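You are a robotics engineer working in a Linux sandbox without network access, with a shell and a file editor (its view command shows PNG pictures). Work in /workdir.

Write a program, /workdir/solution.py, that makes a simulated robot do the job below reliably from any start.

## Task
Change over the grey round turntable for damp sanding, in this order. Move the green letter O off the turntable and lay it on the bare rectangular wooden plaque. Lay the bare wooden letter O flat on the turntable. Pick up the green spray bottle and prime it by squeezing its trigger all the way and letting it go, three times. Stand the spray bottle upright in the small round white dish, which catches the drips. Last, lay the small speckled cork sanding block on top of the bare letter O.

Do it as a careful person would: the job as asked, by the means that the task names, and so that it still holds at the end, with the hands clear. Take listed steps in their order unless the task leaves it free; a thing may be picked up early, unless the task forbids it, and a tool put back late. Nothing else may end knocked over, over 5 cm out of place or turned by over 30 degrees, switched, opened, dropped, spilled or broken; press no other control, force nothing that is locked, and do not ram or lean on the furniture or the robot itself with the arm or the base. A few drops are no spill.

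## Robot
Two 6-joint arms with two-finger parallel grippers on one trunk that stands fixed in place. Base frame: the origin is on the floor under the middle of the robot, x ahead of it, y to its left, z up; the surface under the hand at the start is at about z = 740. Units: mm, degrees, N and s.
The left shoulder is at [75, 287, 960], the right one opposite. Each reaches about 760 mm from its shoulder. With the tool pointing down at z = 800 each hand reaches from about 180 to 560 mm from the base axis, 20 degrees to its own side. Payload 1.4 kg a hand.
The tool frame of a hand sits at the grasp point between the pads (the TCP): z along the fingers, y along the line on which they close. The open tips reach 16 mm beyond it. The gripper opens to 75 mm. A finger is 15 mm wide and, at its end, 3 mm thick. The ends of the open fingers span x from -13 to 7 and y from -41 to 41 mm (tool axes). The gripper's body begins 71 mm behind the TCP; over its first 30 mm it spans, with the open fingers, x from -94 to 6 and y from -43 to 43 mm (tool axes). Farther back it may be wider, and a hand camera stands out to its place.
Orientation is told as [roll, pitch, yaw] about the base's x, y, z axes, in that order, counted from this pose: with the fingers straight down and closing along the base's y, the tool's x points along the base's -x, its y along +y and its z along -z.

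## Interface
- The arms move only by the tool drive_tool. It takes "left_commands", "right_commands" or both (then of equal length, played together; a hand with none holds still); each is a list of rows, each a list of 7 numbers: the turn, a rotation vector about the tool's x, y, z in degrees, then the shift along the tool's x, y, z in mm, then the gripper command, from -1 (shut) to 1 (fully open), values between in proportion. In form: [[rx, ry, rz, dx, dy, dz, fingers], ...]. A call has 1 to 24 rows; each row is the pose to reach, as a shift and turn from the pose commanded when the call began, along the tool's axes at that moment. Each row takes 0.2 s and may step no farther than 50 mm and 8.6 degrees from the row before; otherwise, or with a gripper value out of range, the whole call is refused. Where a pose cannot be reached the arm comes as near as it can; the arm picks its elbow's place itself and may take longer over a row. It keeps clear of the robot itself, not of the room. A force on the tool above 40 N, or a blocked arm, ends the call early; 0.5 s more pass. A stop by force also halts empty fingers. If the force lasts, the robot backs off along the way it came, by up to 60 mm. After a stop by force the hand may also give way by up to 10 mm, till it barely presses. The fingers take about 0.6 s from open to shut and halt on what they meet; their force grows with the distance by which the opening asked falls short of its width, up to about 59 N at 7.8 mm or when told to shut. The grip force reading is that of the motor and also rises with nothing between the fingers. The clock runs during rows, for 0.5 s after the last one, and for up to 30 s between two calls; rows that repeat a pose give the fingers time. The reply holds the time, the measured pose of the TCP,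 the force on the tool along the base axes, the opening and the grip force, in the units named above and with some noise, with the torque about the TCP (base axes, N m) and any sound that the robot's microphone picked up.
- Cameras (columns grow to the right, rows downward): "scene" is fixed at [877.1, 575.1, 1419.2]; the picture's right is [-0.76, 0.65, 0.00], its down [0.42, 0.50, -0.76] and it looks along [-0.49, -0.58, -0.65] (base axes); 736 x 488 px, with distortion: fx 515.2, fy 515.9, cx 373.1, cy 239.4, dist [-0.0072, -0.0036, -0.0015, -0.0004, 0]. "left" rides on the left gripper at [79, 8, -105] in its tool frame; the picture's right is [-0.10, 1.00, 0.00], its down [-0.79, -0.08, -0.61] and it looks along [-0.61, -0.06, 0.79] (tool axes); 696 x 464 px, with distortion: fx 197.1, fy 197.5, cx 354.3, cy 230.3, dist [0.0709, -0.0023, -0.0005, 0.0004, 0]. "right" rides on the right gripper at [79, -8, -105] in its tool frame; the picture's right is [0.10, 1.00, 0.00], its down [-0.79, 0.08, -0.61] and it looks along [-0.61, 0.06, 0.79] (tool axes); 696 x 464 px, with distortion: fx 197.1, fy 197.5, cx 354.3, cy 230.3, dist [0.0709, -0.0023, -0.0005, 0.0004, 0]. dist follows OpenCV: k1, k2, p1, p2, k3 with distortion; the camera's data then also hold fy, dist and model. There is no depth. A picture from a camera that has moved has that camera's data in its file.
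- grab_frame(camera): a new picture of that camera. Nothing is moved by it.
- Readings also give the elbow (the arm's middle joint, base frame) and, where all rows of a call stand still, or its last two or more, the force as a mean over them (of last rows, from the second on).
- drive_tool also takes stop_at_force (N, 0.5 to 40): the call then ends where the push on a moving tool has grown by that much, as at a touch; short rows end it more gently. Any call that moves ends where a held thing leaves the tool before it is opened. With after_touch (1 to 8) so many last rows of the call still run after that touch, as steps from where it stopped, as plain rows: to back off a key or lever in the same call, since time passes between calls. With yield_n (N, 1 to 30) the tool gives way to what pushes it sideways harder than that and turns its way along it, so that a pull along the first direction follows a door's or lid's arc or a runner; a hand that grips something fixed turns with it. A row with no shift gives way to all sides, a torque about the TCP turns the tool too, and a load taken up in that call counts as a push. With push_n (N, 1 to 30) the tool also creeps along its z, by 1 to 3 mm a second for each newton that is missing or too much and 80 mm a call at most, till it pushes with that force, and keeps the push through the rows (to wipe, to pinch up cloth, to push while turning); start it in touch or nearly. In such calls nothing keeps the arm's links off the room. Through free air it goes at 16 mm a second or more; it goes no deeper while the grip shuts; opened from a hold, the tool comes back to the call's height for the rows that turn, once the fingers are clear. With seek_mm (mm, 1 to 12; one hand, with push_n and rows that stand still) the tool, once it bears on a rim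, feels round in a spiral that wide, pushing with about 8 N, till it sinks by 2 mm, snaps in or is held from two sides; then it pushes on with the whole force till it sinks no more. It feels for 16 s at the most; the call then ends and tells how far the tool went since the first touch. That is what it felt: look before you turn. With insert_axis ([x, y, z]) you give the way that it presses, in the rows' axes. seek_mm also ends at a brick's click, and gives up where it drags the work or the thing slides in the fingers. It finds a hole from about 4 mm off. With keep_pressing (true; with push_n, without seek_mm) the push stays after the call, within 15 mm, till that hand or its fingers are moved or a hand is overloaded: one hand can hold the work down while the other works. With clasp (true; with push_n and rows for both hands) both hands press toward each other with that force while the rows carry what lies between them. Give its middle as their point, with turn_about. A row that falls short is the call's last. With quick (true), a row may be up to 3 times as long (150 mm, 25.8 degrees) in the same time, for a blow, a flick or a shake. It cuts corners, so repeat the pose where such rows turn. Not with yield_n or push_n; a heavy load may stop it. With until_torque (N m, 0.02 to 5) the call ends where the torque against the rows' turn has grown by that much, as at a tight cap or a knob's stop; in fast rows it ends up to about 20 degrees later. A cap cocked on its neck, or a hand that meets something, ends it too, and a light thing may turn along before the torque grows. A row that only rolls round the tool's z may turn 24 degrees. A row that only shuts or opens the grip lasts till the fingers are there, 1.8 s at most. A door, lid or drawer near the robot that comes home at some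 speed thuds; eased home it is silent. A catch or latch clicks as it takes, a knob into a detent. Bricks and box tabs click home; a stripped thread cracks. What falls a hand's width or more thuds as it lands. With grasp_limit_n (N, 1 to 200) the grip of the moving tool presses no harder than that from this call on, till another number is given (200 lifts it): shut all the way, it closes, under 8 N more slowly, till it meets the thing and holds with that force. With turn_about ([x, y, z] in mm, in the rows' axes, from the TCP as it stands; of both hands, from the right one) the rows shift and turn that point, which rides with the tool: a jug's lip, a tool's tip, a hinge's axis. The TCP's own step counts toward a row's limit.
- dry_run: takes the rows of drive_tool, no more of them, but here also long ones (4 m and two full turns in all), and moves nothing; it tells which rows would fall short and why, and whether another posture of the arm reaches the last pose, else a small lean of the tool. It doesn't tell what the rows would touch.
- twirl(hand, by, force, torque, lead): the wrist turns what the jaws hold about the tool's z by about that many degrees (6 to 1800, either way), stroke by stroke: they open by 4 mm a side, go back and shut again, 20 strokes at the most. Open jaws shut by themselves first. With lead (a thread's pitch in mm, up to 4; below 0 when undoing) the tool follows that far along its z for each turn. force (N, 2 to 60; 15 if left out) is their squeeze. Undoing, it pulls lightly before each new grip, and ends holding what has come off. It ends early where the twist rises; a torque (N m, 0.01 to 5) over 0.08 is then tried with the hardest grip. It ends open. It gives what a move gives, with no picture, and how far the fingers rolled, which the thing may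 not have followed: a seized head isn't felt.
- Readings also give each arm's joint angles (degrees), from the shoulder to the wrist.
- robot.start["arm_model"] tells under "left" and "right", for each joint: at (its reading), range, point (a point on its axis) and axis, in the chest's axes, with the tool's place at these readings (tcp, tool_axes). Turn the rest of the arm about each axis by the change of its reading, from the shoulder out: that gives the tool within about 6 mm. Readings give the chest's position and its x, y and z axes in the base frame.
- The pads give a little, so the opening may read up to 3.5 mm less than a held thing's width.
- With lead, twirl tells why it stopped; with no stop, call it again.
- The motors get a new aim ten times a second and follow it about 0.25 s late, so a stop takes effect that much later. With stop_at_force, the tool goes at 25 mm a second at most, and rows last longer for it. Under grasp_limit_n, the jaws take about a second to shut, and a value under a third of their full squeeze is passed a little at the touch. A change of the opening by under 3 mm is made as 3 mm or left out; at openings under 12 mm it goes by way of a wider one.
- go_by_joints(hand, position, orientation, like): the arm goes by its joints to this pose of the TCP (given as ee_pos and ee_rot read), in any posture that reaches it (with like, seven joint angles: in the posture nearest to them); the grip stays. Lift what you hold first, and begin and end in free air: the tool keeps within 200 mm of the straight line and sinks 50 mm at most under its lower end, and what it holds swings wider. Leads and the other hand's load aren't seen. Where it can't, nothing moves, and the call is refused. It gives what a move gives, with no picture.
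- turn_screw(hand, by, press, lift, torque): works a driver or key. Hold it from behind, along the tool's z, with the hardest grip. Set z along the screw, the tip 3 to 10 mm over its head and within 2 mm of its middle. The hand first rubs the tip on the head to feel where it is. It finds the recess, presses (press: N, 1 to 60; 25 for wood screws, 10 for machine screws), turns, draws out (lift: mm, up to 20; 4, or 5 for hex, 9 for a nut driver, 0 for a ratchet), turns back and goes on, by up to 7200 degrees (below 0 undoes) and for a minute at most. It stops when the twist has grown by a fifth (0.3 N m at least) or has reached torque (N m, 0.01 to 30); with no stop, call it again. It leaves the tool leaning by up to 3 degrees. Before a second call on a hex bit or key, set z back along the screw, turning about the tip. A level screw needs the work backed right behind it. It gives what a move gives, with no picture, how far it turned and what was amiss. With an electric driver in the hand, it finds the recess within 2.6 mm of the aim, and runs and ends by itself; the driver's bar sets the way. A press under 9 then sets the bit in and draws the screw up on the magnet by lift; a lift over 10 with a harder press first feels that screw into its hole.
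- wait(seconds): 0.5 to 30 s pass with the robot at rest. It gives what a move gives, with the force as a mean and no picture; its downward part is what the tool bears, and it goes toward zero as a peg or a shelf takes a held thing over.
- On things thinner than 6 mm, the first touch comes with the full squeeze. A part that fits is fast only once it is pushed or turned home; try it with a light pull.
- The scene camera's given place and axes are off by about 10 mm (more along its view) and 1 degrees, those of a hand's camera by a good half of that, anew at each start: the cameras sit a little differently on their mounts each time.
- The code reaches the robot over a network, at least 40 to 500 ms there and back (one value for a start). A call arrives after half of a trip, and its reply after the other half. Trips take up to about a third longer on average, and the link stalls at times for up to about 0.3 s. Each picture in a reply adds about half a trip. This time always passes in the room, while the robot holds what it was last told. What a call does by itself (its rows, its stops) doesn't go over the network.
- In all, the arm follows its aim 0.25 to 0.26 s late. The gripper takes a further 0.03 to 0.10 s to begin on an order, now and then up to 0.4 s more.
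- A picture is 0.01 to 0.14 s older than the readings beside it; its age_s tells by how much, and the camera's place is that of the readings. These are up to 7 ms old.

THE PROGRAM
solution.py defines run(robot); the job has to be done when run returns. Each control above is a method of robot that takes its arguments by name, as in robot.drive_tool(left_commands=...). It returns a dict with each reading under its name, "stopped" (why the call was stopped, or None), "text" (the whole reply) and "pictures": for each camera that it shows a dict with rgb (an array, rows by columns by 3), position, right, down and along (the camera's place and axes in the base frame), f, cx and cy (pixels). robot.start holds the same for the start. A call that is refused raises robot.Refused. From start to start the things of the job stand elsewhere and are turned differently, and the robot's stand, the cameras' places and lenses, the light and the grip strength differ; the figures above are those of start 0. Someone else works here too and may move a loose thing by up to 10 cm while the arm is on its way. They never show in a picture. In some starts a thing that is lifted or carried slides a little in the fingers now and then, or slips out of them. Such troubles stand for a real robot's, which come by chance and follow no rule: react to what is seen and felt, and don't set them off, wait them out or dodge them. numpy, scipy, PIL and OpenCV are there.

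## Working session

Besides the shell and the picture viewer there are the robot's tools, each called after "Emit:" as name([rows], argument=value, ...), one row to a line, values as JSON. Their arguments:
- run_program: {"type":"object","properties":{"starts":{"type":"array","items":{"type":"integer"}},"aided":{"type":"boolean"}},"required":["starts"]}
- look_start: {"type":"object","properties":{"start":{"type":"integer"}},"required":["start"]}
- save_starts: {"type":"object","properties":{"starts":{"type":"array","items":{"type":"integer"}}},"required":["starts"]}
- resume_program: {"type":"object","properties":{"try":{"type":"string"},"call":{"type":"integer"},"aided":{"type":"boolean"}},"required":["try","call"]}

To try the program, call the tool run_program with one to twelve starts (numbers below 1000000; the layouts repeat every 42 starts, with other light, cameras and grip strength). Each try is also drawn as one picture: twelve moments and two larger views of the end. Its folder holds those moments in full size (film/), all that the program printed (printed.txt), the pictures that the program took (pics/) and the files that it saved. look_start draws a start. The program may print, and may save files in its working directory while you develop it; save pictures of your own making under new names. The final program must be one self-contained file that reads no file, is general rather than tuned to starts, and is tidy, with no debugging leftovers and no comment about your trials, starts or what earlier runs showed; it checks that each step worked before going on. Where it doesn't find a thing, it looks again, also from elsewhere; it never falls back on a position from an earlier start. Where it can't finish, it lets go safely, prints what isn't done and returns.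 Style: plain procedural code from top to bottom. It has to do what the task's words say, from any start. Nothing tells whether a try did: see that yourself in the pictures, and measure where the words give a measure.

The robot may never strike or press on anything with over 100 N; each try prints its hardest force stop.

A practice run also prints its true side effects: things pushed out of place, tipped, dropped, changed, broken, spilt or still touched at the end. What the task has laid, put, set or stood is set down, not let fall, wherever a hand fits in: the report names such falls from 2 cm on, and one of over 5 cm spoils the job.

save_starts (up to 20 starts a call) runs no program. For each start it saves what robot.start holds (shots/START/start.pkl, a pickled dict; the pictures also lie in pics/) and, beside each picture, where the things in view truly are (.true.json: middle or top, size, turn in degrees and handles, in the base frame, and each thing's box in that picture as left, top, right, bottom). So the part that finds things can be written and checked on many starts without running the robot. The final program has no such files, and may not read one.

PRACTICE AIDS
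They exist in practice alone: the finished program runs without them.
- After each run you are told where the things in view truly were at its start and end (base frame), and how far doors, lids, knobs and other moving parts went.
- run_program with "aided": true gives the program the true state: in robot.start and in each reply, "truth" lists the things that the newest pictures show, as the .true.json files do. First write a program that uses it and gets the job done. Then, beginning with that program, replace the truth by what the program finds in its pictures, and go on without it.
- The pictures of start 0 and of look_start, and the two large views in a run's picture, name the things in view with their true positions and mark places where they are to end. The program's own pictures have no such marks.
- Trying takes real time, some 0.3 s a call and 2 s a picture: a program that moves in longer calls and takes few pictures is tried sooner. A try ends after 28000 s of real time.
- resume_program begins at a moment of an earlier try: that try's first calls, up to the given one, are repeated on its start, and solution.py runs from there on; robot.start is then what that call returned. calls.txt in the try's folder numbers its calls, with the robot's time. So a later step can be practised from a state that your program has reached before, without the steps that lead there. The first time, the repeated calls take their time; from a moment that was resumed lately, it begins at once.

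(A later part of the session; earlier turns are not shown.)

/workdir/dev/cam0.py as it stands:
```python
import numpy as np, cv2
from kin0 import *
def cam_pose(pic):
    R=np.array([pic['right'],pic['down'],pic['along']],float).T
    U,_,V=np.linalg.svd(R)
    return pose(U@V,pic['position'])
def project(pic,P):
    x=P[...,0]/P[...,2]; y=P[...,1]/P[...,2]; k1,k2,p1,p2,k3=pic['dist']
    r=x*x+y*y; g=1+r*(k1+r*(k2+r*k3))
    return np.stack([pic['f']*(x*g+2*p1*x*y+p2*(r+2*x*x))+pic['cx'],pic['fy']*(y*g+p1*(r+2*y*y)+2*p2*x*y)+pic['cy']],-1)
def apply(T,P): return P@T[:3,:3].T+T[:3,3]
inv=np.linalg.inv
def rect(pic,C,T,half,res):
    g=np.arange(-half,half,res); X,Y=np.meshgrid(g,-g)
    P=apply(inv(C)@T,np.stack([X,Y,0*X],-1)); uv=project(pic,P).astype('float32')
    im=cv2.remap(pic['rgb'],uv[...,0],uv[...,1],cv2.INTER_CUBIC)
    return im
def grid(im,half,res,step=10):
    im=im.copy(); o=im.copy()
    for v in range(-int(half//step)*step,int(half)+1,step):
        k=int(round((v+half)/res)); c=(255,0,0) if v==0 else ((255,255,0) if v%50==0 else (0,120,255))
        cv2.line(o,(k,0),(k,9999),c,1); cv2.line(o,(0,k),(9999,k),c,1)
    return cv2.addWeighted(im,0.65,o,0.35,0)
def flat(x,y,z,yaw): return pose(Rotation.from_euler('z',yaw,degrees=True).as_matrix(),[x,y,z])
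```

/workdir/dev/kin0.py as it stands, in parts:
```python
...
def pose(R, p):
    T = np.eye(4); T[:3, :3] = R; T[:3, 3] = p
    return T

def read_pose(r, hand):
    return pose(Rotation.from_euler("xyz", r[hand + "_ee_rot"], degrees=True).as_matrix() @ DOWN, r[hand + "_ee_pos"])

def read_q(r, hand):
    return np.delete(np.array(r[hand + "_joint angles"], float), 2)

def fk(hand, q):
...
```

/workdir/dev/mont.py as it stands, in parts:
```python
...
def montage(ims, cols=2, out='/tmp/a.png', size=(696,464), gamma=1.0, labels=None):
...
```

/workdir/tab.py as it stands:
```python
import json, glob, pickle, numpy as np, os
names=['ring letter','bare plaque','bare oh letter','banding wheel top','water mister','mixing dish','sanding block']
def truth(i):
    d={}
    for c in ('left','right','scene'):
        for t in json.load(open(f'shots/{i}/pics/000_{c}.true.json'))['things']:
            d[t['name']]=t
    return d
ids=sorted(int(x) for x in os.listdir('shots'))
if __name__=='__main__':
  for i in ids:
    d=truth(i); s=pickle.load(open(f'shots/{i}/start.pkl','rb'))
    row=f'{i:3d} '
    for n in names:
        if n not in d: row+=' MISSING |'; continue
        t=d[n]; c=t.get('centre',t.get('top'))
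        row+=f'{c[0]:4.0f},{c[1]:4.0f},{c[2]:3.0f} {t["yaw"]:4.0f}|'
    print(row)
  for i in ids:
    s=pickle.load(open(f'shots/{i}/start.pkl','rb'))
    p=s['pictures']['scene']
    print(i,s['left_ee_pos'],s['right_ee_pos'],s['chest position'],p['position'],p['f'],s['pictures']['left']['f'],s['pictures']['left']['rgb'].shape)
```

View /tmp/a.png

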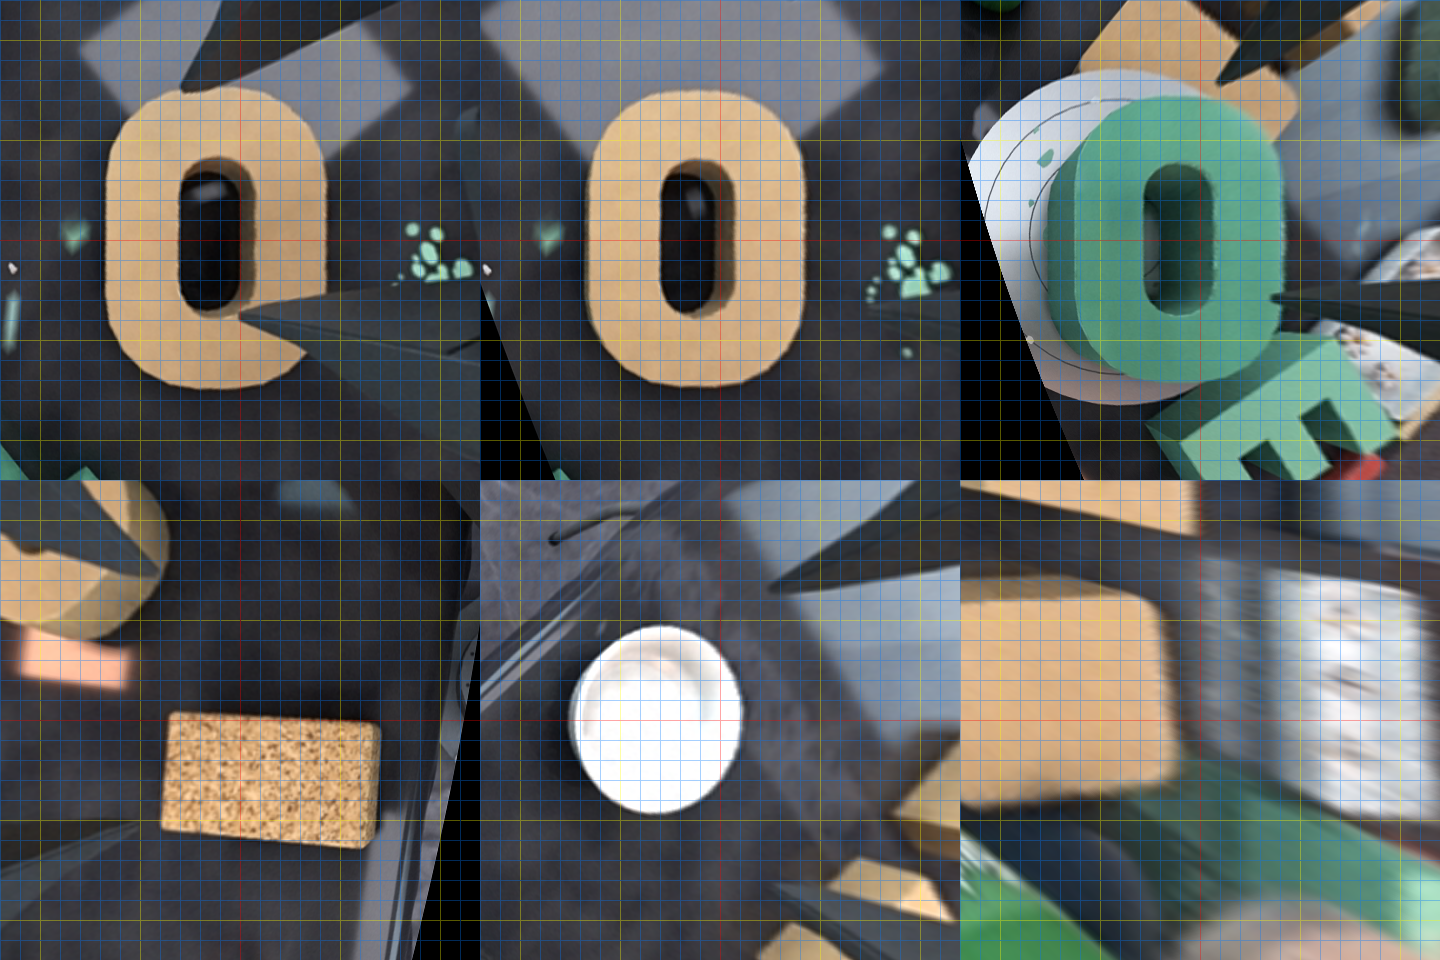

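```bash
cd /workdir && cat > dev/vis0.py <<'EOF'
import numpy as np, cv2
from cam0 import *
from scipy.ndimage import map_coordinates

def slab(z0,z1,hx,hy,r): return [[z0,-hx,hx,-hy,hy,r],[z1,-hx,hx,-hy,hy,r]]
def turned(rows,cx=0): return [[z,cx-r,cx+r,-r,r,r] for z,r in rows]
LETTER=lambda c:[(c,1,slab(0,31,55,75,45)),(c,-1,slab(0,31,19,39.5,18))]
SHAPES={
 'green':LETTER('mint'),'bare':LETTER('tan'),
 'plaque':[('tan',1,slab(0,18,85,55,18))],
 'block':[('tan',1,slab(0,30,55,31,4))],
 'wheel':[('any',1,turned([(48,107.5),(58,107.5)]))],
 'dish':[('white',1,turned([(0,35),(8,37),(18,46),(28,51)]))],
}
def part_distance(rows,P):
    rows=np.asarray(rows,float)
    x0,x1,y0,y1,r=(np.interp(P[...,2],rows[:,0],rows[:,k]) for k in range(1,6))
    a=np.abs(P[...,0]-(x0+x1)/2)-(x1-x0)/2+r; b=np.abs(P[...,1]-(y0+y1)/2)-(y1-y0)/2+r
    return np.hypot(np.maximum(a,0),np.maximum(b,0))+np.minimum(np.maximum(a,b),0)-r
def distance(parts,P):
    d=np.full(P.shape[:-1],1e4)
    for c,s,rows in parts:
        side=part_distance(rows,P)
        if s<0: d=np.maximum(d,-side); continue
        h=np.maximum(rows[0][0]-P[...,2],P[...,2]-rows[-1][0])
        d=np.minimum(d,np.hypot(np.maximum(side,0),np.maximum(h,0))+np.minimum(np.maximum(side,h),0))
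    return d
def surface(rows,step=4):
    rows=np.asarray(rows,float)
    z=np.linspace(rows[0,0],rows[-1,0],max(2,int((rows[-1,0]-rows[0,0])/step)+1))
    x0,x1,y0,y1,r=(np.interp(z,rows[:,0],rows[:,k])[:,None] for k in range(1,6))
    ax,ay=(x1-x0)/2-r,(y1-y0)/2-r
    cols=[]
    corners=[(1,1),(-1,1),(-1,-1),(1,-1),(1,1)]
    for k in range(4):
        cols+=[(*corners[k],(k+t)*np.pi/2) for t in np.linspace(0,1,2+int(1.57*r.max()/step))]
        n=int(2*(ay if k%2 else ax).max()/step)
        cols+=[(*(np.array(corners[k])*(1-t)+np.array(corners[k+1])*t),(k+1)*np.pi/2) for t in np.linspace(0,1,n+1)[1:-1]]
    u,v,a=np.array(cols).T
    P=np.stack([(x0+x1)/2+u*ax+r*np.cos(a),(y0+y1)/2+v*ay+r*np.sin(a),z[:,None]+0*a],-1)
    s=np.gradient(P[...,0]*np.cos(a)+P[...,1]*np.sin(a),z,axis=0)
    N=np.stack([np.cos(a)+0*s,np.sin(a)+0*s,-s],-1)
    return P,N/np.linalg.norm(N,axis=-1,keepdims=True)
def contour(parts,eye):
    """points, outward normals (perp. to view), crease flag, colour"""
    out=[]
    for colour,sign,rows in parts:
        P,N=surface(rows); N=N*sign
        f=(N*(eye-P)).sum(-1)
        for Pb,Nb,fb,Pa,Na,fa in ((np.roll(P,1,1),np.roll(N,1,1),np.roll(f,1,1),P,N,f),(P[1:],N[1:],f[1:],P[:-1],N[:-1],f[:-1])):
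            k=fa*fb<0; t=(fa[k]/(fa[k]-fb[k]))[:,None]
            out.append((Pa[k]*(1-t)+Pb[k]*t,Na[k]*(1-t)+Nb[k]*t,np.zeros(k.sum(),bool),np.full(k.sum(),colour)))
        for i,up in ((0,-1),(-1,1)):
            g=up*(eye[2]-P[i,:,2]); k=(g>0)|(f[i]>0)
            n=np.abs(g)[:,None]*N[i]+np.abs(f[i])[:,None]*np.array([0,0,up])
            both=(g>0)&(f[i]>0)
            n[both]=(g[:,None]*N[i]-f[i][:,None]*np.array([0,0,up]))[both]
            out.append((P[i][k],n[k],both[k],np.full(k.sum(),colour)))
    P,N,crease,colour=(np.concatenate(x) for x in zip(*out))
    return P,N/np.linalg.norm(N,axis=1,keepdims=True),crease,colour
def ramp(v,a,b): return np.clip((v-a)/(b-a),0,1)
def colours(rgb):
    h,s,v=cv2.split(cv2.cvtColor(cv2.GaussianBlur(rgb.astype('float32')/255,(0,0),0.6),cv2.COLOR_RGB2HSV))
    return dict(tan=ramp(h,14,20)*ramp(h,56,48)*ramp(s,.15,.25)*ramp(v,.12,.2),
      mint=ramp(h,115,130)*ramp(h,180,170)*ramp(s,.12,.22)*ramp(v,.12,.2),
      green=ramp(h,90,105)*ramp(h,160,150)*ramp(s,.3,.45)*ramp(v,.08,.14),
      orange=ramp(h,14,20)*ramp(h,56,48)*ramp(s,.45,.6)*ramp(v,.2,.3),
      white=ramp(s,.3,.2)*ramp(v,.35,.55),any=ramp(v,.15,.3))
def sample(im,uv):
    return cv2.remap(im,uv[...,0].astype('float32'),uv[...,1].astype('float32'),cv2.INTER_LINEAR,borderMode=cv2.BORDER_REPLICATE)
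def visible(P,scene):
    t=np.linalg.norm(P,axis=1,keepdims=True)
    Q=P[:,None]*(1-np.minimum(np.r_[np.arange(2,30,2),np.arange(30,260,5)]/t,0.9))[...,None]
    ok=np.ones(len(P),bool)
    for parts,T in scene:
        ok&=distance(parts,apply(inv(T),Q)).min(1)>-0.4
    return ok
def edges(pic,parts,T,scene):
    P,N,crease,col=contour(parts,inv(T)[:3,3])
    Q=apply(T,P); ok=Q[:,2]>20
    P,N,crease,col,Q=P[ok],N[ok],crease[ok],col[ok],Q[ok]
    uv=project(pic,Q); H,W=pic['rgb'].shape[:2]
    ok=(uv>3).all(1)&(uv<[W-4,H-4]).all(1)&(np.abs(Q[:,:2]/Q[:,2:]).max(1)<2)
    ok[ok]=visible(Q[ok],scene)
    tg=project(pic,Q+np.cross(Q/np.linalg.norm(Q,axis=1,keepdims=True),N@T[:3,:3].T))-uv
    n=np.stack([tg[:,1],-tg[:,0]],1); n/=np.linalg.norm(n,axis=1,keepdims=True)
    return P[ok],uv[ok],n[ok],crease[ok],col[ok]
def response(pic,uv,n,crease,col,reach):
    s=np.arange(-reach-3,reach+3.1,0.5); line=uv[:,None]+s[:,None]*n[:,None]
    c=sample(pic['f32'],line); p=np.zeros(line.shape[:2],'float32')
    for k in set(col): p[col==k]=sample(pic['cls'][k],line[col==k])
    g=np.linalg.norm(c[:,7:-5]-c[:,5:-7],axis=-1)
    lvl=np.linalg.norm(c[:,6:-6],axis=-1)
    pin=(p[:,:-12]+p[:,2:-10]+p[:,3:-9])/3; pout=(p[:,12:]+p[:,10:-2]+p[:,9:-3])/3
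    w=np.where(crease[:,None],0.4*pin*pout,pin*(1-0.7*pout))
    return s[6:-6],g,w*g/(g+0.03+0.05*lvl)
def match(pic,uv,n,crease,col,reach):
    s,g,w=response(pic,uv,n,crease,col,reach)
    peak=np.zeros_like(w); peak[:,1:-1]=w[:,1:-1]*(g[:,1:-1]>=g[:,2:])*(g[:,1:-1]>=g[:,:-2])
    k=np.clip((peak*np.exp(-0.5*(s/reach)**2)).argmax(1),1,len(s)-2); i=np.arange(len(k))
    a,b,c=g[i,k-1],g[i,k],g[i,k+1]
    return s[k]+0.5*np.clip(0.5*(a-c)/np.minimum(a-2*b+c,-1e-6),-0.5,0.5),peak[i,k]
def prep(pic):
    pic['f32']=cv2.GaussianBlur(pic['rgb'].astype('float32')/255,(0,0),0.6); pic['cls']=colours(pic['rgb']); return pic
def twist(x): return pose(Rotation.from_rotvec(np.radians(x[3:6])).as_matrix(),x[:3])
def fit(pic,place,x,sig,reaches=(12,8,5,3,2,2),extra=(),shapes=SHAPES):
    x=np.array(x,float); x0=x*0
    for reach in reaches:
        Ts=place(x); scene=[(shapes[k],T) for k,T in Ts.items()]+list(extra)
        obs={}
        for k,T in Ts.items():
            P,uv,n,cr,col=edges(pic,shapes[k],T,scene)
            if len(P)<5: continue
            d,w=match(pic,uv,n,cr,col,reach)
            obs[k]=(P,uv+d[:,None]*n,n,w)
        def res(x):
            Ts=place(x)
            return np.concatenate([((project(pic,apply(Ts[k],o[0]))-o[1])*o[2]).sum(1) for k,o in obs.items()])
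        w0=np.concatenate([o[3] for o in obs.values()])
        for it in range(4):
            r=res(x); J=np.stack([(res(x+e*1e-2)-r)*100 for e in np.eye(len(x))],1)
            w=w0/(1+(r/(0.3*reach))**2)
            A=J.T@(w[:,None]*J)+np.diag(1/np.array(sig,float)**2)
            x=x-np.linalg.solve(A,J.T@(w*r)+(x-x0)/np.array(sig,float)**2)
    r=res(x)
    return x,float((w0*(np.abs(r)<1)).mean()),obs
def shift(pic,Ts,reach=40,shapes=SHAPES):
    scene=[(shapes[k],T) for k,T in Ts.items()]
    E=[edges(pic,shapes[k],T,scene) for k,T in Ts.items()]
    uv,n,cr,col=(np.concatenate(x) for x in list(zip(*E))[1:])
    g=np.arange(-reach,reach+1,4.); best=[]
    uv,n,cr,col=uv[::3],n[::3],cr[::3],col[::3]
    for a in g:
        for b in g:
            best.append((response(pic,uv+[a,b],n,cr,col,3)[2].max(1).mean(),a,b))
    return max(best)
def draw(pic,Ts,zoom=2,shapes=SHAPES):
    im=cv2.resize(pic['rgb'],None,fx=zoom,fy=zoom,interpolation=cv2.INTER_CUBIC)
    scene=[(shapes[k],T) for k,T in Ts.items()]
    for k,T in Ts.items():
        P,uv,n,cr,col=edges(pic,shapes[k],T,scene)
        for p,c in zip(uv,cr): cv2.circle(im,tuple(int(v) for v in np.round(((p+.5)*zoom-.5)*16)),14,(0,0,255) if c else (255,0,0),-1,cv2.LINE_AA,4)
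    return im
NAMES={'green':'ring letter','bare':'bare oh letter','plaque':'bare plaque','block':'sanding block','dish':'mixing dish','wheel':'banding wheel top','bottle':'water mister'}
def true_poses(things):
    d={t['name']:t for t in things}; out={}
    for k,n in NAMES.items():
        if n not in d: continue
        t=d[n]; c=t.get('centre',t.get('top'))
        out[k]=flat(c[0],c[1],t['foot_top_z'][0] if 'foot_top_z' in t else 740,t['yaw'])
    return out
EOF
cat > /tmp/t.py <<'EOF'
import sys; sys.path.insert(0,'dev')
from vis0 import *; from mont import *
import json
np.set_printoptions(precision=1,suppress=True,linewidth=200)
L={l['tag']+l['cam'][0]:l for l in pickle.load(open('runs/005_start0/log.pkl','rb'))}
W=true_poses(json.load(open('shots/0/pics/000_scene.true.json'))['things']); W.pop('bottle')
ims=[];out={}
for k,l in L.items():
    if k in('gyl','gxl'): continue
    p=prep(l['pic']); C=cam_pose(p)
    place=lambda x:{n:inv(C@twist(x))@T for n,T in W.items()}
    s,a,b=shift(p,place(np.zeros(6)),32)
    x=np.array([0,0,0,np.degrees(b/p['f'])*0.8,-np.degrees(a/p['f'])*0.8,0])
    x,sc,obs=fit(p,place,x,[10,10,10,4,4,4],reaches=(20,20,14,12,8,5,3,2,2))
    print(k,x,round(sc,2),a,b); out[k]=C@twist(x)
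    if k in('R4r','L5l','R6r','L3l'): ims.append(draw(p,place(x))[::-1,::-1][260:])
montage(ims,2,size=(1000,480))
pickle.dump(out,open('/tmp/cams.pkl','wb'))
EOF
time python3 /tmp/t.py
```

```text
gys [-5.   4.7 -5.1 -0.9  0.2  0.3] 0.44 0.0 -12.0
gxs [-4.9  4.8 -5.  -0.9  0.2  0.3] 0.44 0.0 -12.0
L1l [  0.2 -11.8  -4.6  -8.    1.2  -3.2] 0.35 -4.0 -20.0
L2l [-1.3 -4.8 -9.2 -7.9  1.4 -3.3] 0.3 -4.0 -24.0
L3l [-12.3   5.6 -10.4  -0.3   2.9   5.4] 0.31 -12.0 -8.0
L4l [-15.9  -1.   -9.6  -3.9   5.4   3.8] 0.31 -16.0 -12.0
L5l [-17.7  -3.6  -8.4  -7.8   2.6  -1.9] 0.38 0.0 -28.0
L6l [-30.8 -12.5   2.1  -7.8   2.   -2.9] 0.32 4.0 -20.0
L7l [-30.2 -10.8  -0.4  -7.4   2.   -2.9] 0.22 12.0 -24.0
R0r [-5.   5.2 -0.2 -1.1  0.  -0.1] 0.27 4.0 -8.0
R1r [-6.   4.7  2.4 -1.5  0.2  0.1] 0.21 4.0 -12.0
R2r [-6.3  5.7  0.6 -1.   0.2 -0.3] 0.28 4.0 -8.0
R3r [-4.1  5.4  0.8 -0.9 -0.3 -0.4] 0.32 4.0 -8.0
R4r [-9.6  3.2  2.3 -1.   0.4 -0.4] 0.23 8.0 -4.0
R5r [-4.8  4.   2.9 -1.1  0.3 -0.4] 0.26 4.0 -8.0
R6r [-4.   3.7  1.9 -0.9  0.1 -0.1] 0.31 4.0 -8.0
R7r [-2.8  3.6  1.8 -0.9  0.1 -0.2] 0.31 4.0 -8.0
R8r [-4.2  4.9  1.  -0.6  0.  -0.3] 0.29 8.0 -4.0
R9r [-6.1  3.9  0.3 -0.6 -0.2 -0.3] 0.36 16.0 -8.0
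R9s [-4.9  4.9 -4.9 -0.9  0.2  0.3] 0.38 0.0 -12.0
real	0m13.623s
user	0m12.692s
sys	0m0.475s
```

View /tmp/a.png

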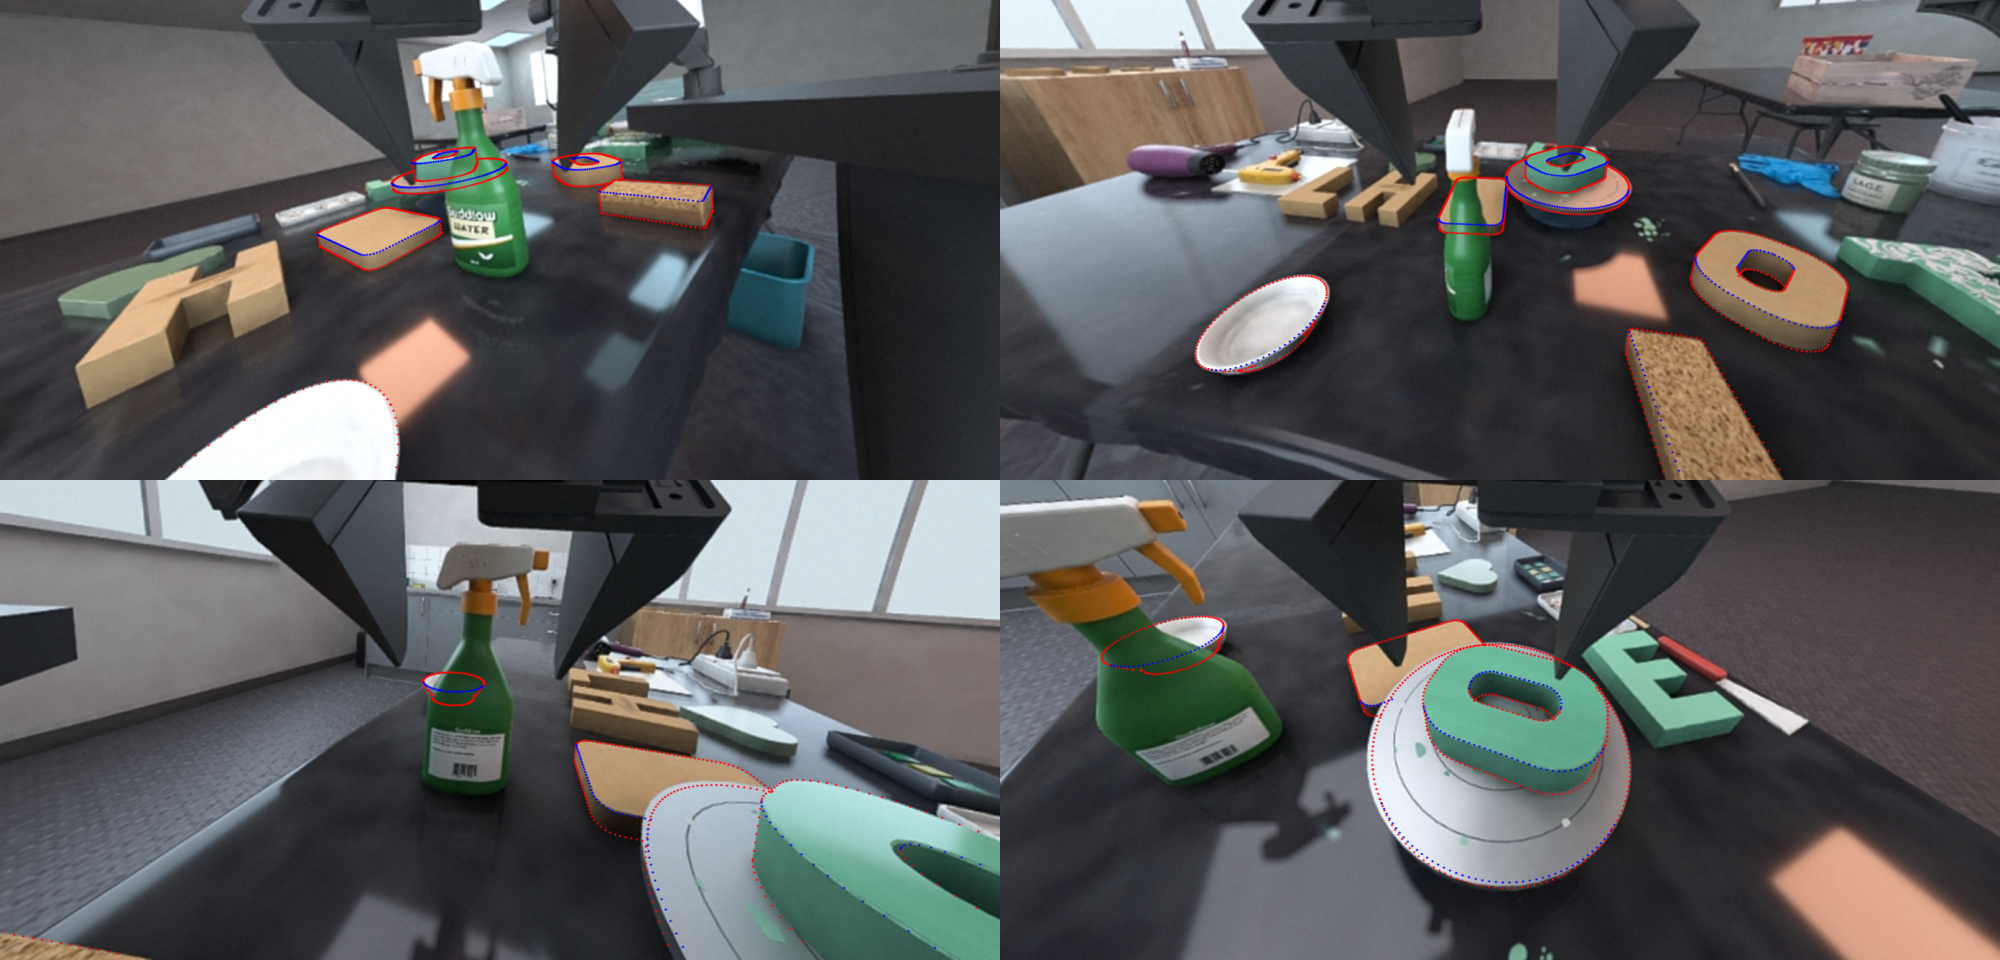

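```bash
cd /workdir && cat > /tmp/t.py <<'EOF'
import sys; sys.path.insert(0,'dev')
from vis0 import *; from mont import *
import json
L={l['tag']+l['cam'][0]:l for l in pickle.load(open('runs/005_start0/log.pkl','rb'))}
C=pickle.load(open('/tmp/cams.pkl','rb'))
B=flat(524,80,740,149)
side=B@pose(np.array([[1,0,0],[0,0,-1],[0,1,0.]]),[0,0,100])
rear=B@pose(np.array([[0,0,1],[1,0,0],[0,1,0.]]),[10,0,100])
ims=[]
for k,T in [('R4r',side),('R6r',side),('R8r',side),('L5l',rear)]:
    p=L[k]['pic']; im=rect(p,C[k],T,130,0.25); im=(255*(im/255.)**0.7).astype('uint8')
    ims.append(grid(im,130,0.25)[:,280:760])
montage(ims,4,size=(480,1040))
EOF
python3 /tmp/t.py
```

```text
(no output)
```

View /tmp/a.png

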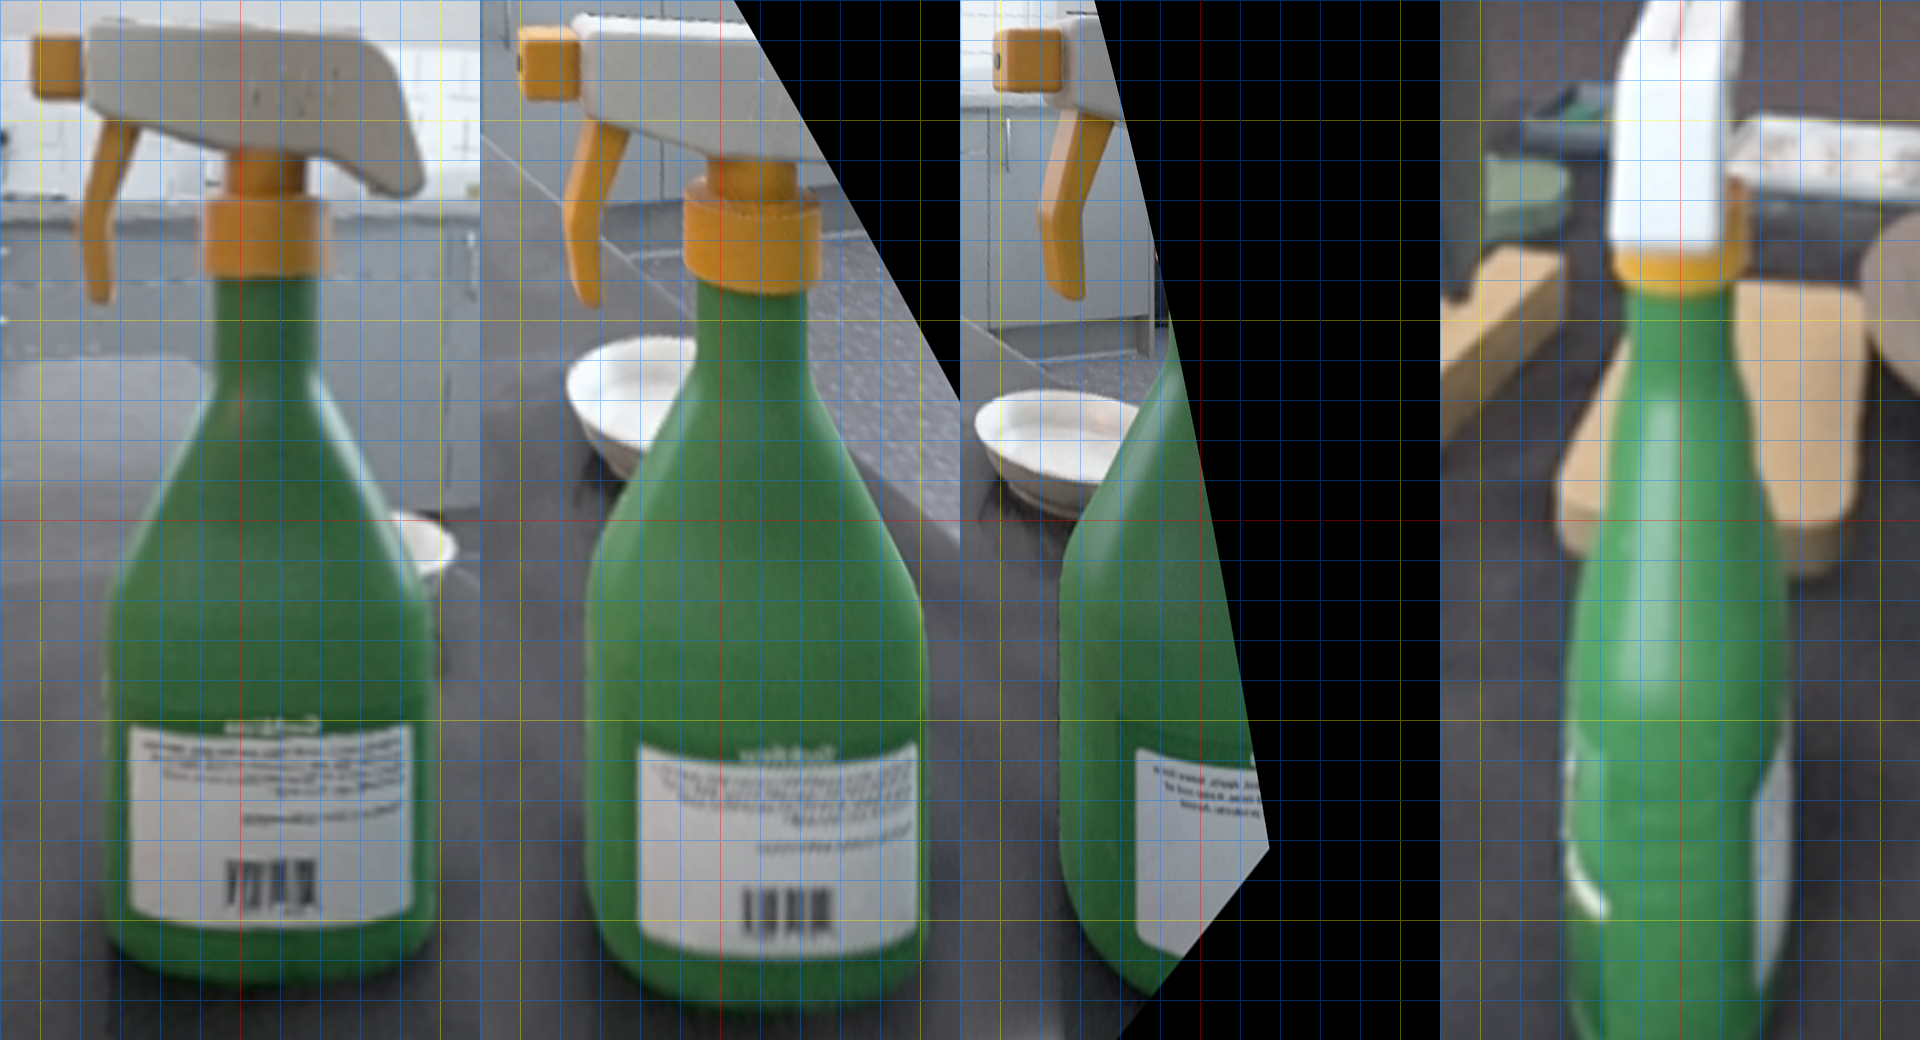

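```bash
cd /workdir && cat > /tmp/t.py <<'EOF'
import sys; sys.path.insert(0,'dev')
from vis0 import *; from mont import *
from scipy.optimize import least_squares
np.set_printoptions(precision=1,suppress=True,linewidth=200)
L={l['tag']+l['cam'][0]:l for l in pickle.load(open('runs/005_start0/log.pkl','rb'))}
C=pickle.load(open('/tmp/cams.pkl','rb'))
def untw(T): return np.r_[T[:3,3],np.degrees(Rotation.from_matrix(T[:3,:3]).as_rotvec())]
for hand,pre in (('left','L'),('right','R')):
    ks=[k for k in C if k[0]==pre and k[-1]!='s']
    for k in ks[:3]: print(untw(inv(read_pose(L[k]['read'],hand))@cam_pose(L[k]['pic'])), untw(inv(fk(hand,read_q(L[k]['read'],hand))[0][0])@cam_pose(L[k]['pic'])))
    def res(x):
        r=[]
        for k in ks:
            q=read_q(L[k]['read'],hand); M=inv(fk(hand,q)[0][0])@cam_pose(L[k]['pic'])
            r.append(untw(inv(fk(hand,q+x[:6])[0][0]@M@twist(x[6:]))@C[k])*[1,1,1,4,4,4])
        return np.r_[np.concatenate(r),x[:6]/3,x[6:9]/4,x[9:]/.5]
    s=least_squares(res,np.zeros(12)); print(hand,s.x); print(res(s.x)[:-12].reshape(-1,6)/[1,1,1,4,4,4])
    if hand=='left': xl=s.x
ims=[]
for k,R,o in (('gys',np.array([[1,0,0],[0,0,1],[0,-1,0.]]),[0,0,-100]),('gxs',np.array([[0,0,-1],[1,0,0],[0,-1,0.]]),[-30,0,-100])):
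    T=fk('left',read_q(L[k]['read'],'left')+xl[:6])[0][0]
    im=rect(L[k]['pic'],C[k],T@pose(R,o),130,1/3); im=(255*(im/255.)**0.6).astype('uint8')
    print((inv(T)@C[k])[:3,3])
    ims.append(grid(im,130,1/3))
montage(ims,2,size=(780,780))
EOF
python3 /tmp/t.py
```

```text
[  79.4    6.7 -105.6  -28.4  -31.4   91.9] [  79.6    7.  -105.7  -28.4  -31.3   91.7]
[  79.3    7.  -105.4  -28.4  -31.4   91.9] [  79.4    7.1 -105.3  -28.4  -31.4   91.8]
[  78.3    7.6 -104.7  -28.3  -31.4   91.8] [  78.1    7.2 -104.8  -28.4  -31.4   91.7]
left [ -0.6  -5.2   6.4  -8.8  -0.5   3.  -11.7  -5.3  -8.   -0.1  -0.3   0.1]
[[ 16.   -6.6  -0.4  -0.2  -0.7  -0.4]
 [ 14.1  -3.   -2.7  -0.2  -0.5  -0.6]
 [ -0.4   2.1   1.5   0.3  -0.3   0.3]
 [ -1.    2.5   0.3  -0.1   0.3   0.4]
 [ -0.5  12.4  -4.2  -0.1   0.1  -0.1]
 [-14.7  -5.3   2.8  -0.    0.5   0.1]
 [-14.2  -2.4   2.3   0.3   0.5   0.2]]
[  79.    -8.1 -105.1  -30.6  -27.6   81.2] [  79.    -8.3 -105.   -30.6  -27.8   81.2]
[  79.4   -7.7 -105.3  -30.6  -27.6   81.2] [  79.4   -7.8 -105.   -30.6  -27.6   81.2]
[  79.3   -8.1 -105.3  -30.6  -27.7   81.2] [  79.4   -8.1 -105.3  -30.6  -27.7   81.2]
right [-0.1  0.3 -0.7 -0.3 -0.2 -0.4 -3.1  2.6 -1.1 -0.2 -0.1  0.1]
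[[-0.5 -0.1 -1.2 -0.2 -0.1  0.1]
 [-1.4 -0.3  1.5 -0.5 -0.   0.1]
 [-0.7  0.9 -0.9 -0.   0.2  0. ]
 [ 2.3  0.9 -0.4 -0.  -0.3  0.1]
 [-3.1 -1.2 -0.  -0.   0.3  0.1]
 [ 0.8 -0.9  1.1 -0.1  0.3 -0.1]
 [ 0.7 -0.1  0.9  0.   0.   0. ]
 [ 2.1 -0.5  0.3  0.1 -0.  -0.1]
 [ 0.7  1.2 -0.2  0.4 -0.1 -0.1]
 [-1.1  0.2 -1.2  0.4 -0.3 -0.1]]
[ 23.5 505.3  67.8]
[-503.4   39.1   66.2]
```

View /tmp/a.png

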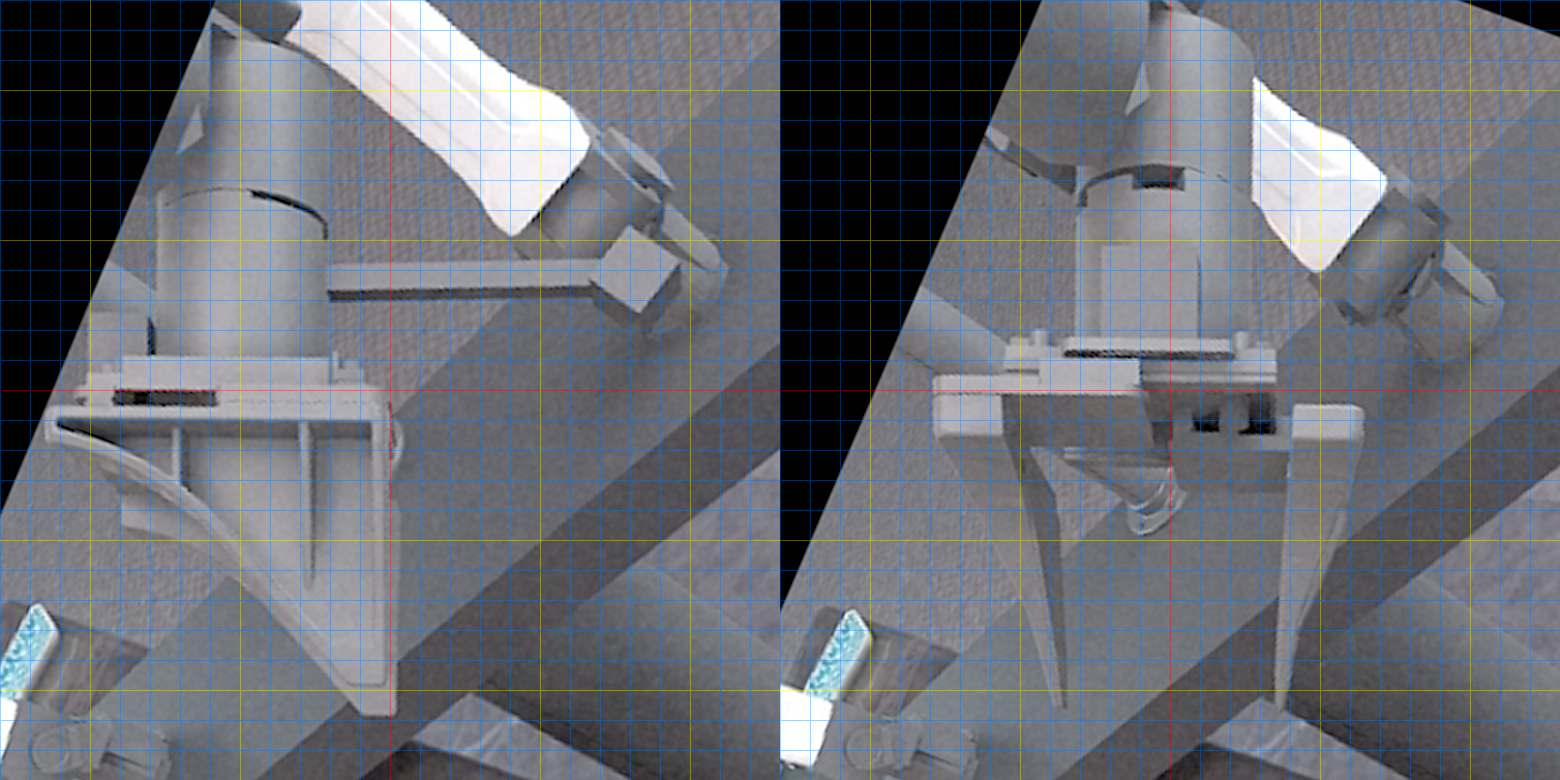

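```bash
cd /workdir && cat >> dev/vis0.py <<'EOF'
SHAPES['wheel']=[('any',1,turned([(48,110),(58,110)]))]
SHAPES['bottle']=[('green',1,[[z,-a,a,-b,b,r] for z,a,b,r in [(0,37,22,18),(5,40.5,25.5,22),(74,40.5,25.5,22),(82,38.5,24.5,21),(100,30,21,19),(130,14.5,13.5,13.5),(138,12.7,12.7,12.7),(161,12.7,12.7,12.7)]]),
 ('orange',1,turned([(161,15.7),(181,15.7)])),('orange',1,turned([(181,10),(192,10)])),
 ('white',1,[[181,30,39,-13,13,3],[191,15,38,-13,13,3],[193,-10,37.5,-13,13,3],[203,-45,35.5,-13,13,3],[212,-45,33,-13,13,3],[221,-45,25,-13,13,3],[224,-45,-20,-12,12,3]]),
 ('orange',1,[[205,-58,-45,-8,8,1],[221,-58,-45,-8,8,1]]),
 ('orange',1,[[154,-45,-39,-5,5,1],[175,-47.3,-39.5,-5.5,5.5,1],[200,-40,-31,-5.5,5.5,1]])]
_tp=true_poses
def true_poses(things):
    W=_tp(things)
    if 'bottle' in W: W['bottle']=W['bottle']@flat(8.7,0,0,0)
    return W
EOF
cat > /tmp/t.py <<'EOF'
import sys; sys.path.insert(0,'dev'); sys.path.insert(0,'.')
from vis0 import *; from mont import *
from tab import ids, truth
np.set_printoptions(precision=1,suppress=True,linewidth=200)
out={}
for i in ids:
    s=pickle.load(open(f'shots/{i}/start.pkl','rb')); p=prep(s['pictures']['scene']); C=cam_pose(p)
    W=true_poses(truth(i).values())
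    if 'wheel' not in W: W['wheel']=flat(601,-163,740,0) if i==24 else flat(636,-127,740,0)
    place=lambda x:{n:inv(C@twist(x))@T for n,T in W.items()}
    sc,a,b=shift(p,place(np.zeros(6)),20)
    x=np.array([0,0,0,np.degrees(b/p['f']),-np.degrees(a/p['f']),0])
    x,sc,obs=fit(p,place,x,[10,10,20,1,1,1],reaches=(10,8,5,3,2,2))
    print(i,x,round(sc,2),end=' | '); out[i]=(C@twist(x),W)
pickle.dump(out,open('dev/scenecams.pkl','wb'))
def ray(p,C,uv,z):
    K=np.array([[p['f'],0,p['cx']],[0,p['fy'],p['cy']],[0,0,1]])
    d=C[:3,:3]@np.r_[cv2.undistortPoints(np.array([[uv]],float),K,np.array(p['dist'],float))[0,0],1]
    return C[:3,3]+d*(z-C[2,3])/d[2]
p=pickle.load(open(f'shots/0/start.pkl','rb'))['pictures']['scene']
print()
for z in (880,893,900):
  print(z,[ray(p,out[0][0],uv,z) for uv in [(663,259),(728,196),(334,77),(522,118)]])
print([ray(p,out[0][0],(651,287),z) for z in (840,850,860)])
EOF
time python3 /tmp/t.py
```

```text
0 [-3.   7.3 -5.5 -0.8  0.1  0.4] 0.43 | 1 [-3.9 10.   5.8 -0.7  0.6 -0.1] 0.46 | 2 [-8.2  0.8 22.4  0.1 -0.3  0.5] 0.41 | 3 [  9.2   3.9 -14.    0.   -0.2   0.8] 0.45 | 4 [8.5 3.7 4.5 0.  0.5 0.2] 0.39 | 5 [  9.7   3.7 -14.8  -0.3   0.8  -0.5] 0.42 | 6 [ -6.4  10.8 -14.4   0.1   0.6  -0.7] 0.43 | 7 [-1.7  6.3 13.9 -0.3  1.  -0.4] 0.51 | 8 [ 0.4  2.9  9.7 -0.6 -0.2 -0.1] 0.48 | 9 [ 7.5 -1.4 -0.9  0.6 -0.1 -0.7] 0.46 | 10 [ -2.4  -0.7 -27.8   1.4   0.5   0. ] 0.42 | 11 [ 5.4 -4.9 -1.2 -0.3 -0.2 -0.3] 0.47 | 12 [ 7.9  7.9 17.8  0.1  0.8  0.3] 0.36 | 13 [-1.6  4.1  9.9  0.9  0.   0.2] 0.41 | 14 [-6.6  0.4 -0.   1.1  0.3  0.5] 0.47 | 15 [ 7.2 -2.3  9.2  0.3  0.3  0.7] 0.45 | 16 [-4.9  3.2 -6.5  0.9  0.5  0.7] 0.47 | 17 [ 0.9 -1.6 18.6  1.2  0.1  1. ] 0.38 | 18 [ 11.   -4.7 -11.4  -1.4   0.3  -0.4] 0.48 | 19 [-2.  -5.9 -5.8  1.2  0.2  0.6] 0.45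 | 20 [-1.3 -3.3  0.4 -0.2  0.3 -0.4] 0.45 | 21 [10.3 -4.1  2.3 -0.4 -0.4  1. ] 0.44 | 22 [ 5.3  4.5  3.6  0.1  1.1 -0.3] 0.43 | 23 [-2.2  8.6 12.1 -1.3 -0.8 -0.5] 0.4 | 24 [-6.   4.1 20.5 -0.4  0.  -0.2] 0.39 | 25 [ 4.2 -3.4 -6.5  0.2 -0.1  0. ] 0.44 | 26 [-9.2 -1.   4.3  0.6 -0.  -0.9] 0.4 | 27 [-7.8  7.7  5.1 -0.1  0.2 -0.8] 0.46 | 29 [ 6.7  2.1 10.5  0.2 -0.4  0.5] 0.42 | 30 [-2.8  2.8 12.2  0.6  0.2  0.2] 0.41 | 31 [ 2.2 12.2  1.5 -0.1 -0.3  1.5] 0.44 | 32 [-7.8 -3.3  7.3 -0.4  0.1 -0.2] 0.44 | 33 [-3.4  2.  11.   0.6  0.5  0.5] 0.5 | 34 [-0.   6.6 -5.2  0.  -0.1  0.7] 0.4 | 35 [-11.3  -5.    8.7  -0.4  -0.4  -0. ] 0.48 | 36 [-7.7  9.2 -5.9  0.4 -0.1 -0.4] 0.33 | 37 [ 9.   1.4  2.9 -0.3  0.1 -0.4] 0.34 | 38 [-0.  -3.5  4.  -0.3  0.5  0.3] 0.39 | 39 [-3.  -2.7 17.9 -0.  -0.3  1. ] 0.32 | 40 [ 3.9 15.2 -9.9 -0.   0.9  0.2] 0.36 | 41 [ 0.3  5.2 -1.5 -0.1  0.8 -0. ] 0.42 | 42 [ 4.3 -1.1  6.4  0.1  0.5 -0.3] 0.48 | 43 [-5.5  3.6  8.  -0.4  0.5  0.3] 0.44 | 84 [ 5.3  7.6  5.7 -1.  -0.2  0.9] 0.34 | 85 [ 7.8 -2.8  5.2 -0.4 -1.   0.7] 0.46 | 86 [  2.3   8.  -24.2   0.8  -0.8  -0.8] 0.5 | 
880 [array([192.9, 437.8, 880. ]), array([-44.7, 435.6, 880. ]), array([ 179.3, -395.6,  880. ]), array([  0.5,  30.4, 880. ])]
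893 [array([209.6, 441.3, 893. ]), array([-22.2, 439. , 893. ]), array([ 196.3, -372. ,  893. ]), array([ 21.9,  43.7, 893. ])]
900 [array([218.6, 443.1, 900. ]), array([-10.1, 440.9, 900. ]), array([ 205.5, -359.3,  900. ]), array([ 33.4,  50.9, 900. ])]
[array([214.8, 445.2, 840. ]), array([226.4, 447.5, 850. ]), array([238. , 449.8, 860. ])]
real	0m39.159s
user	0m38.446s
sys	0m0.277s
```

```bash
cd /workdir && cat > /tmp/t.py <<'EOF'
import sys; sys.path.insert(0,'dev'); sys.path.insert(0,'.')
from vis0 import *; from mont import *
SHAPES['beam']=[('any',1,[[800,-80,160,-430,430,0.1],[860,-80,160,-430,430,0.1]])]
SHAPES['mast']=[('any',1,turned([(860,25),(1400,25)],-35))]
out=pickle.load(open('dev/scenecams.pkl','rb'))
ims=[]
for i in (0,10,36,26):
    p=prep(pickle.load(open(f'shots/{i}/start.pkl','rb'))['pictures']['scene']); C,W=out[i]
    W=dict(W,beam=np.eye(4),mast=np.eye(4))
    ims.append(draw(p,{n:inv(C)@T for n,T in W.items()}))
montage(ims,2,size=(920,610),gamma=0.8)
EOF
time python3 /tmp/t.py
```

```text
real	0m1.291s
user	0m1.391s
sys	0m0.094s
```

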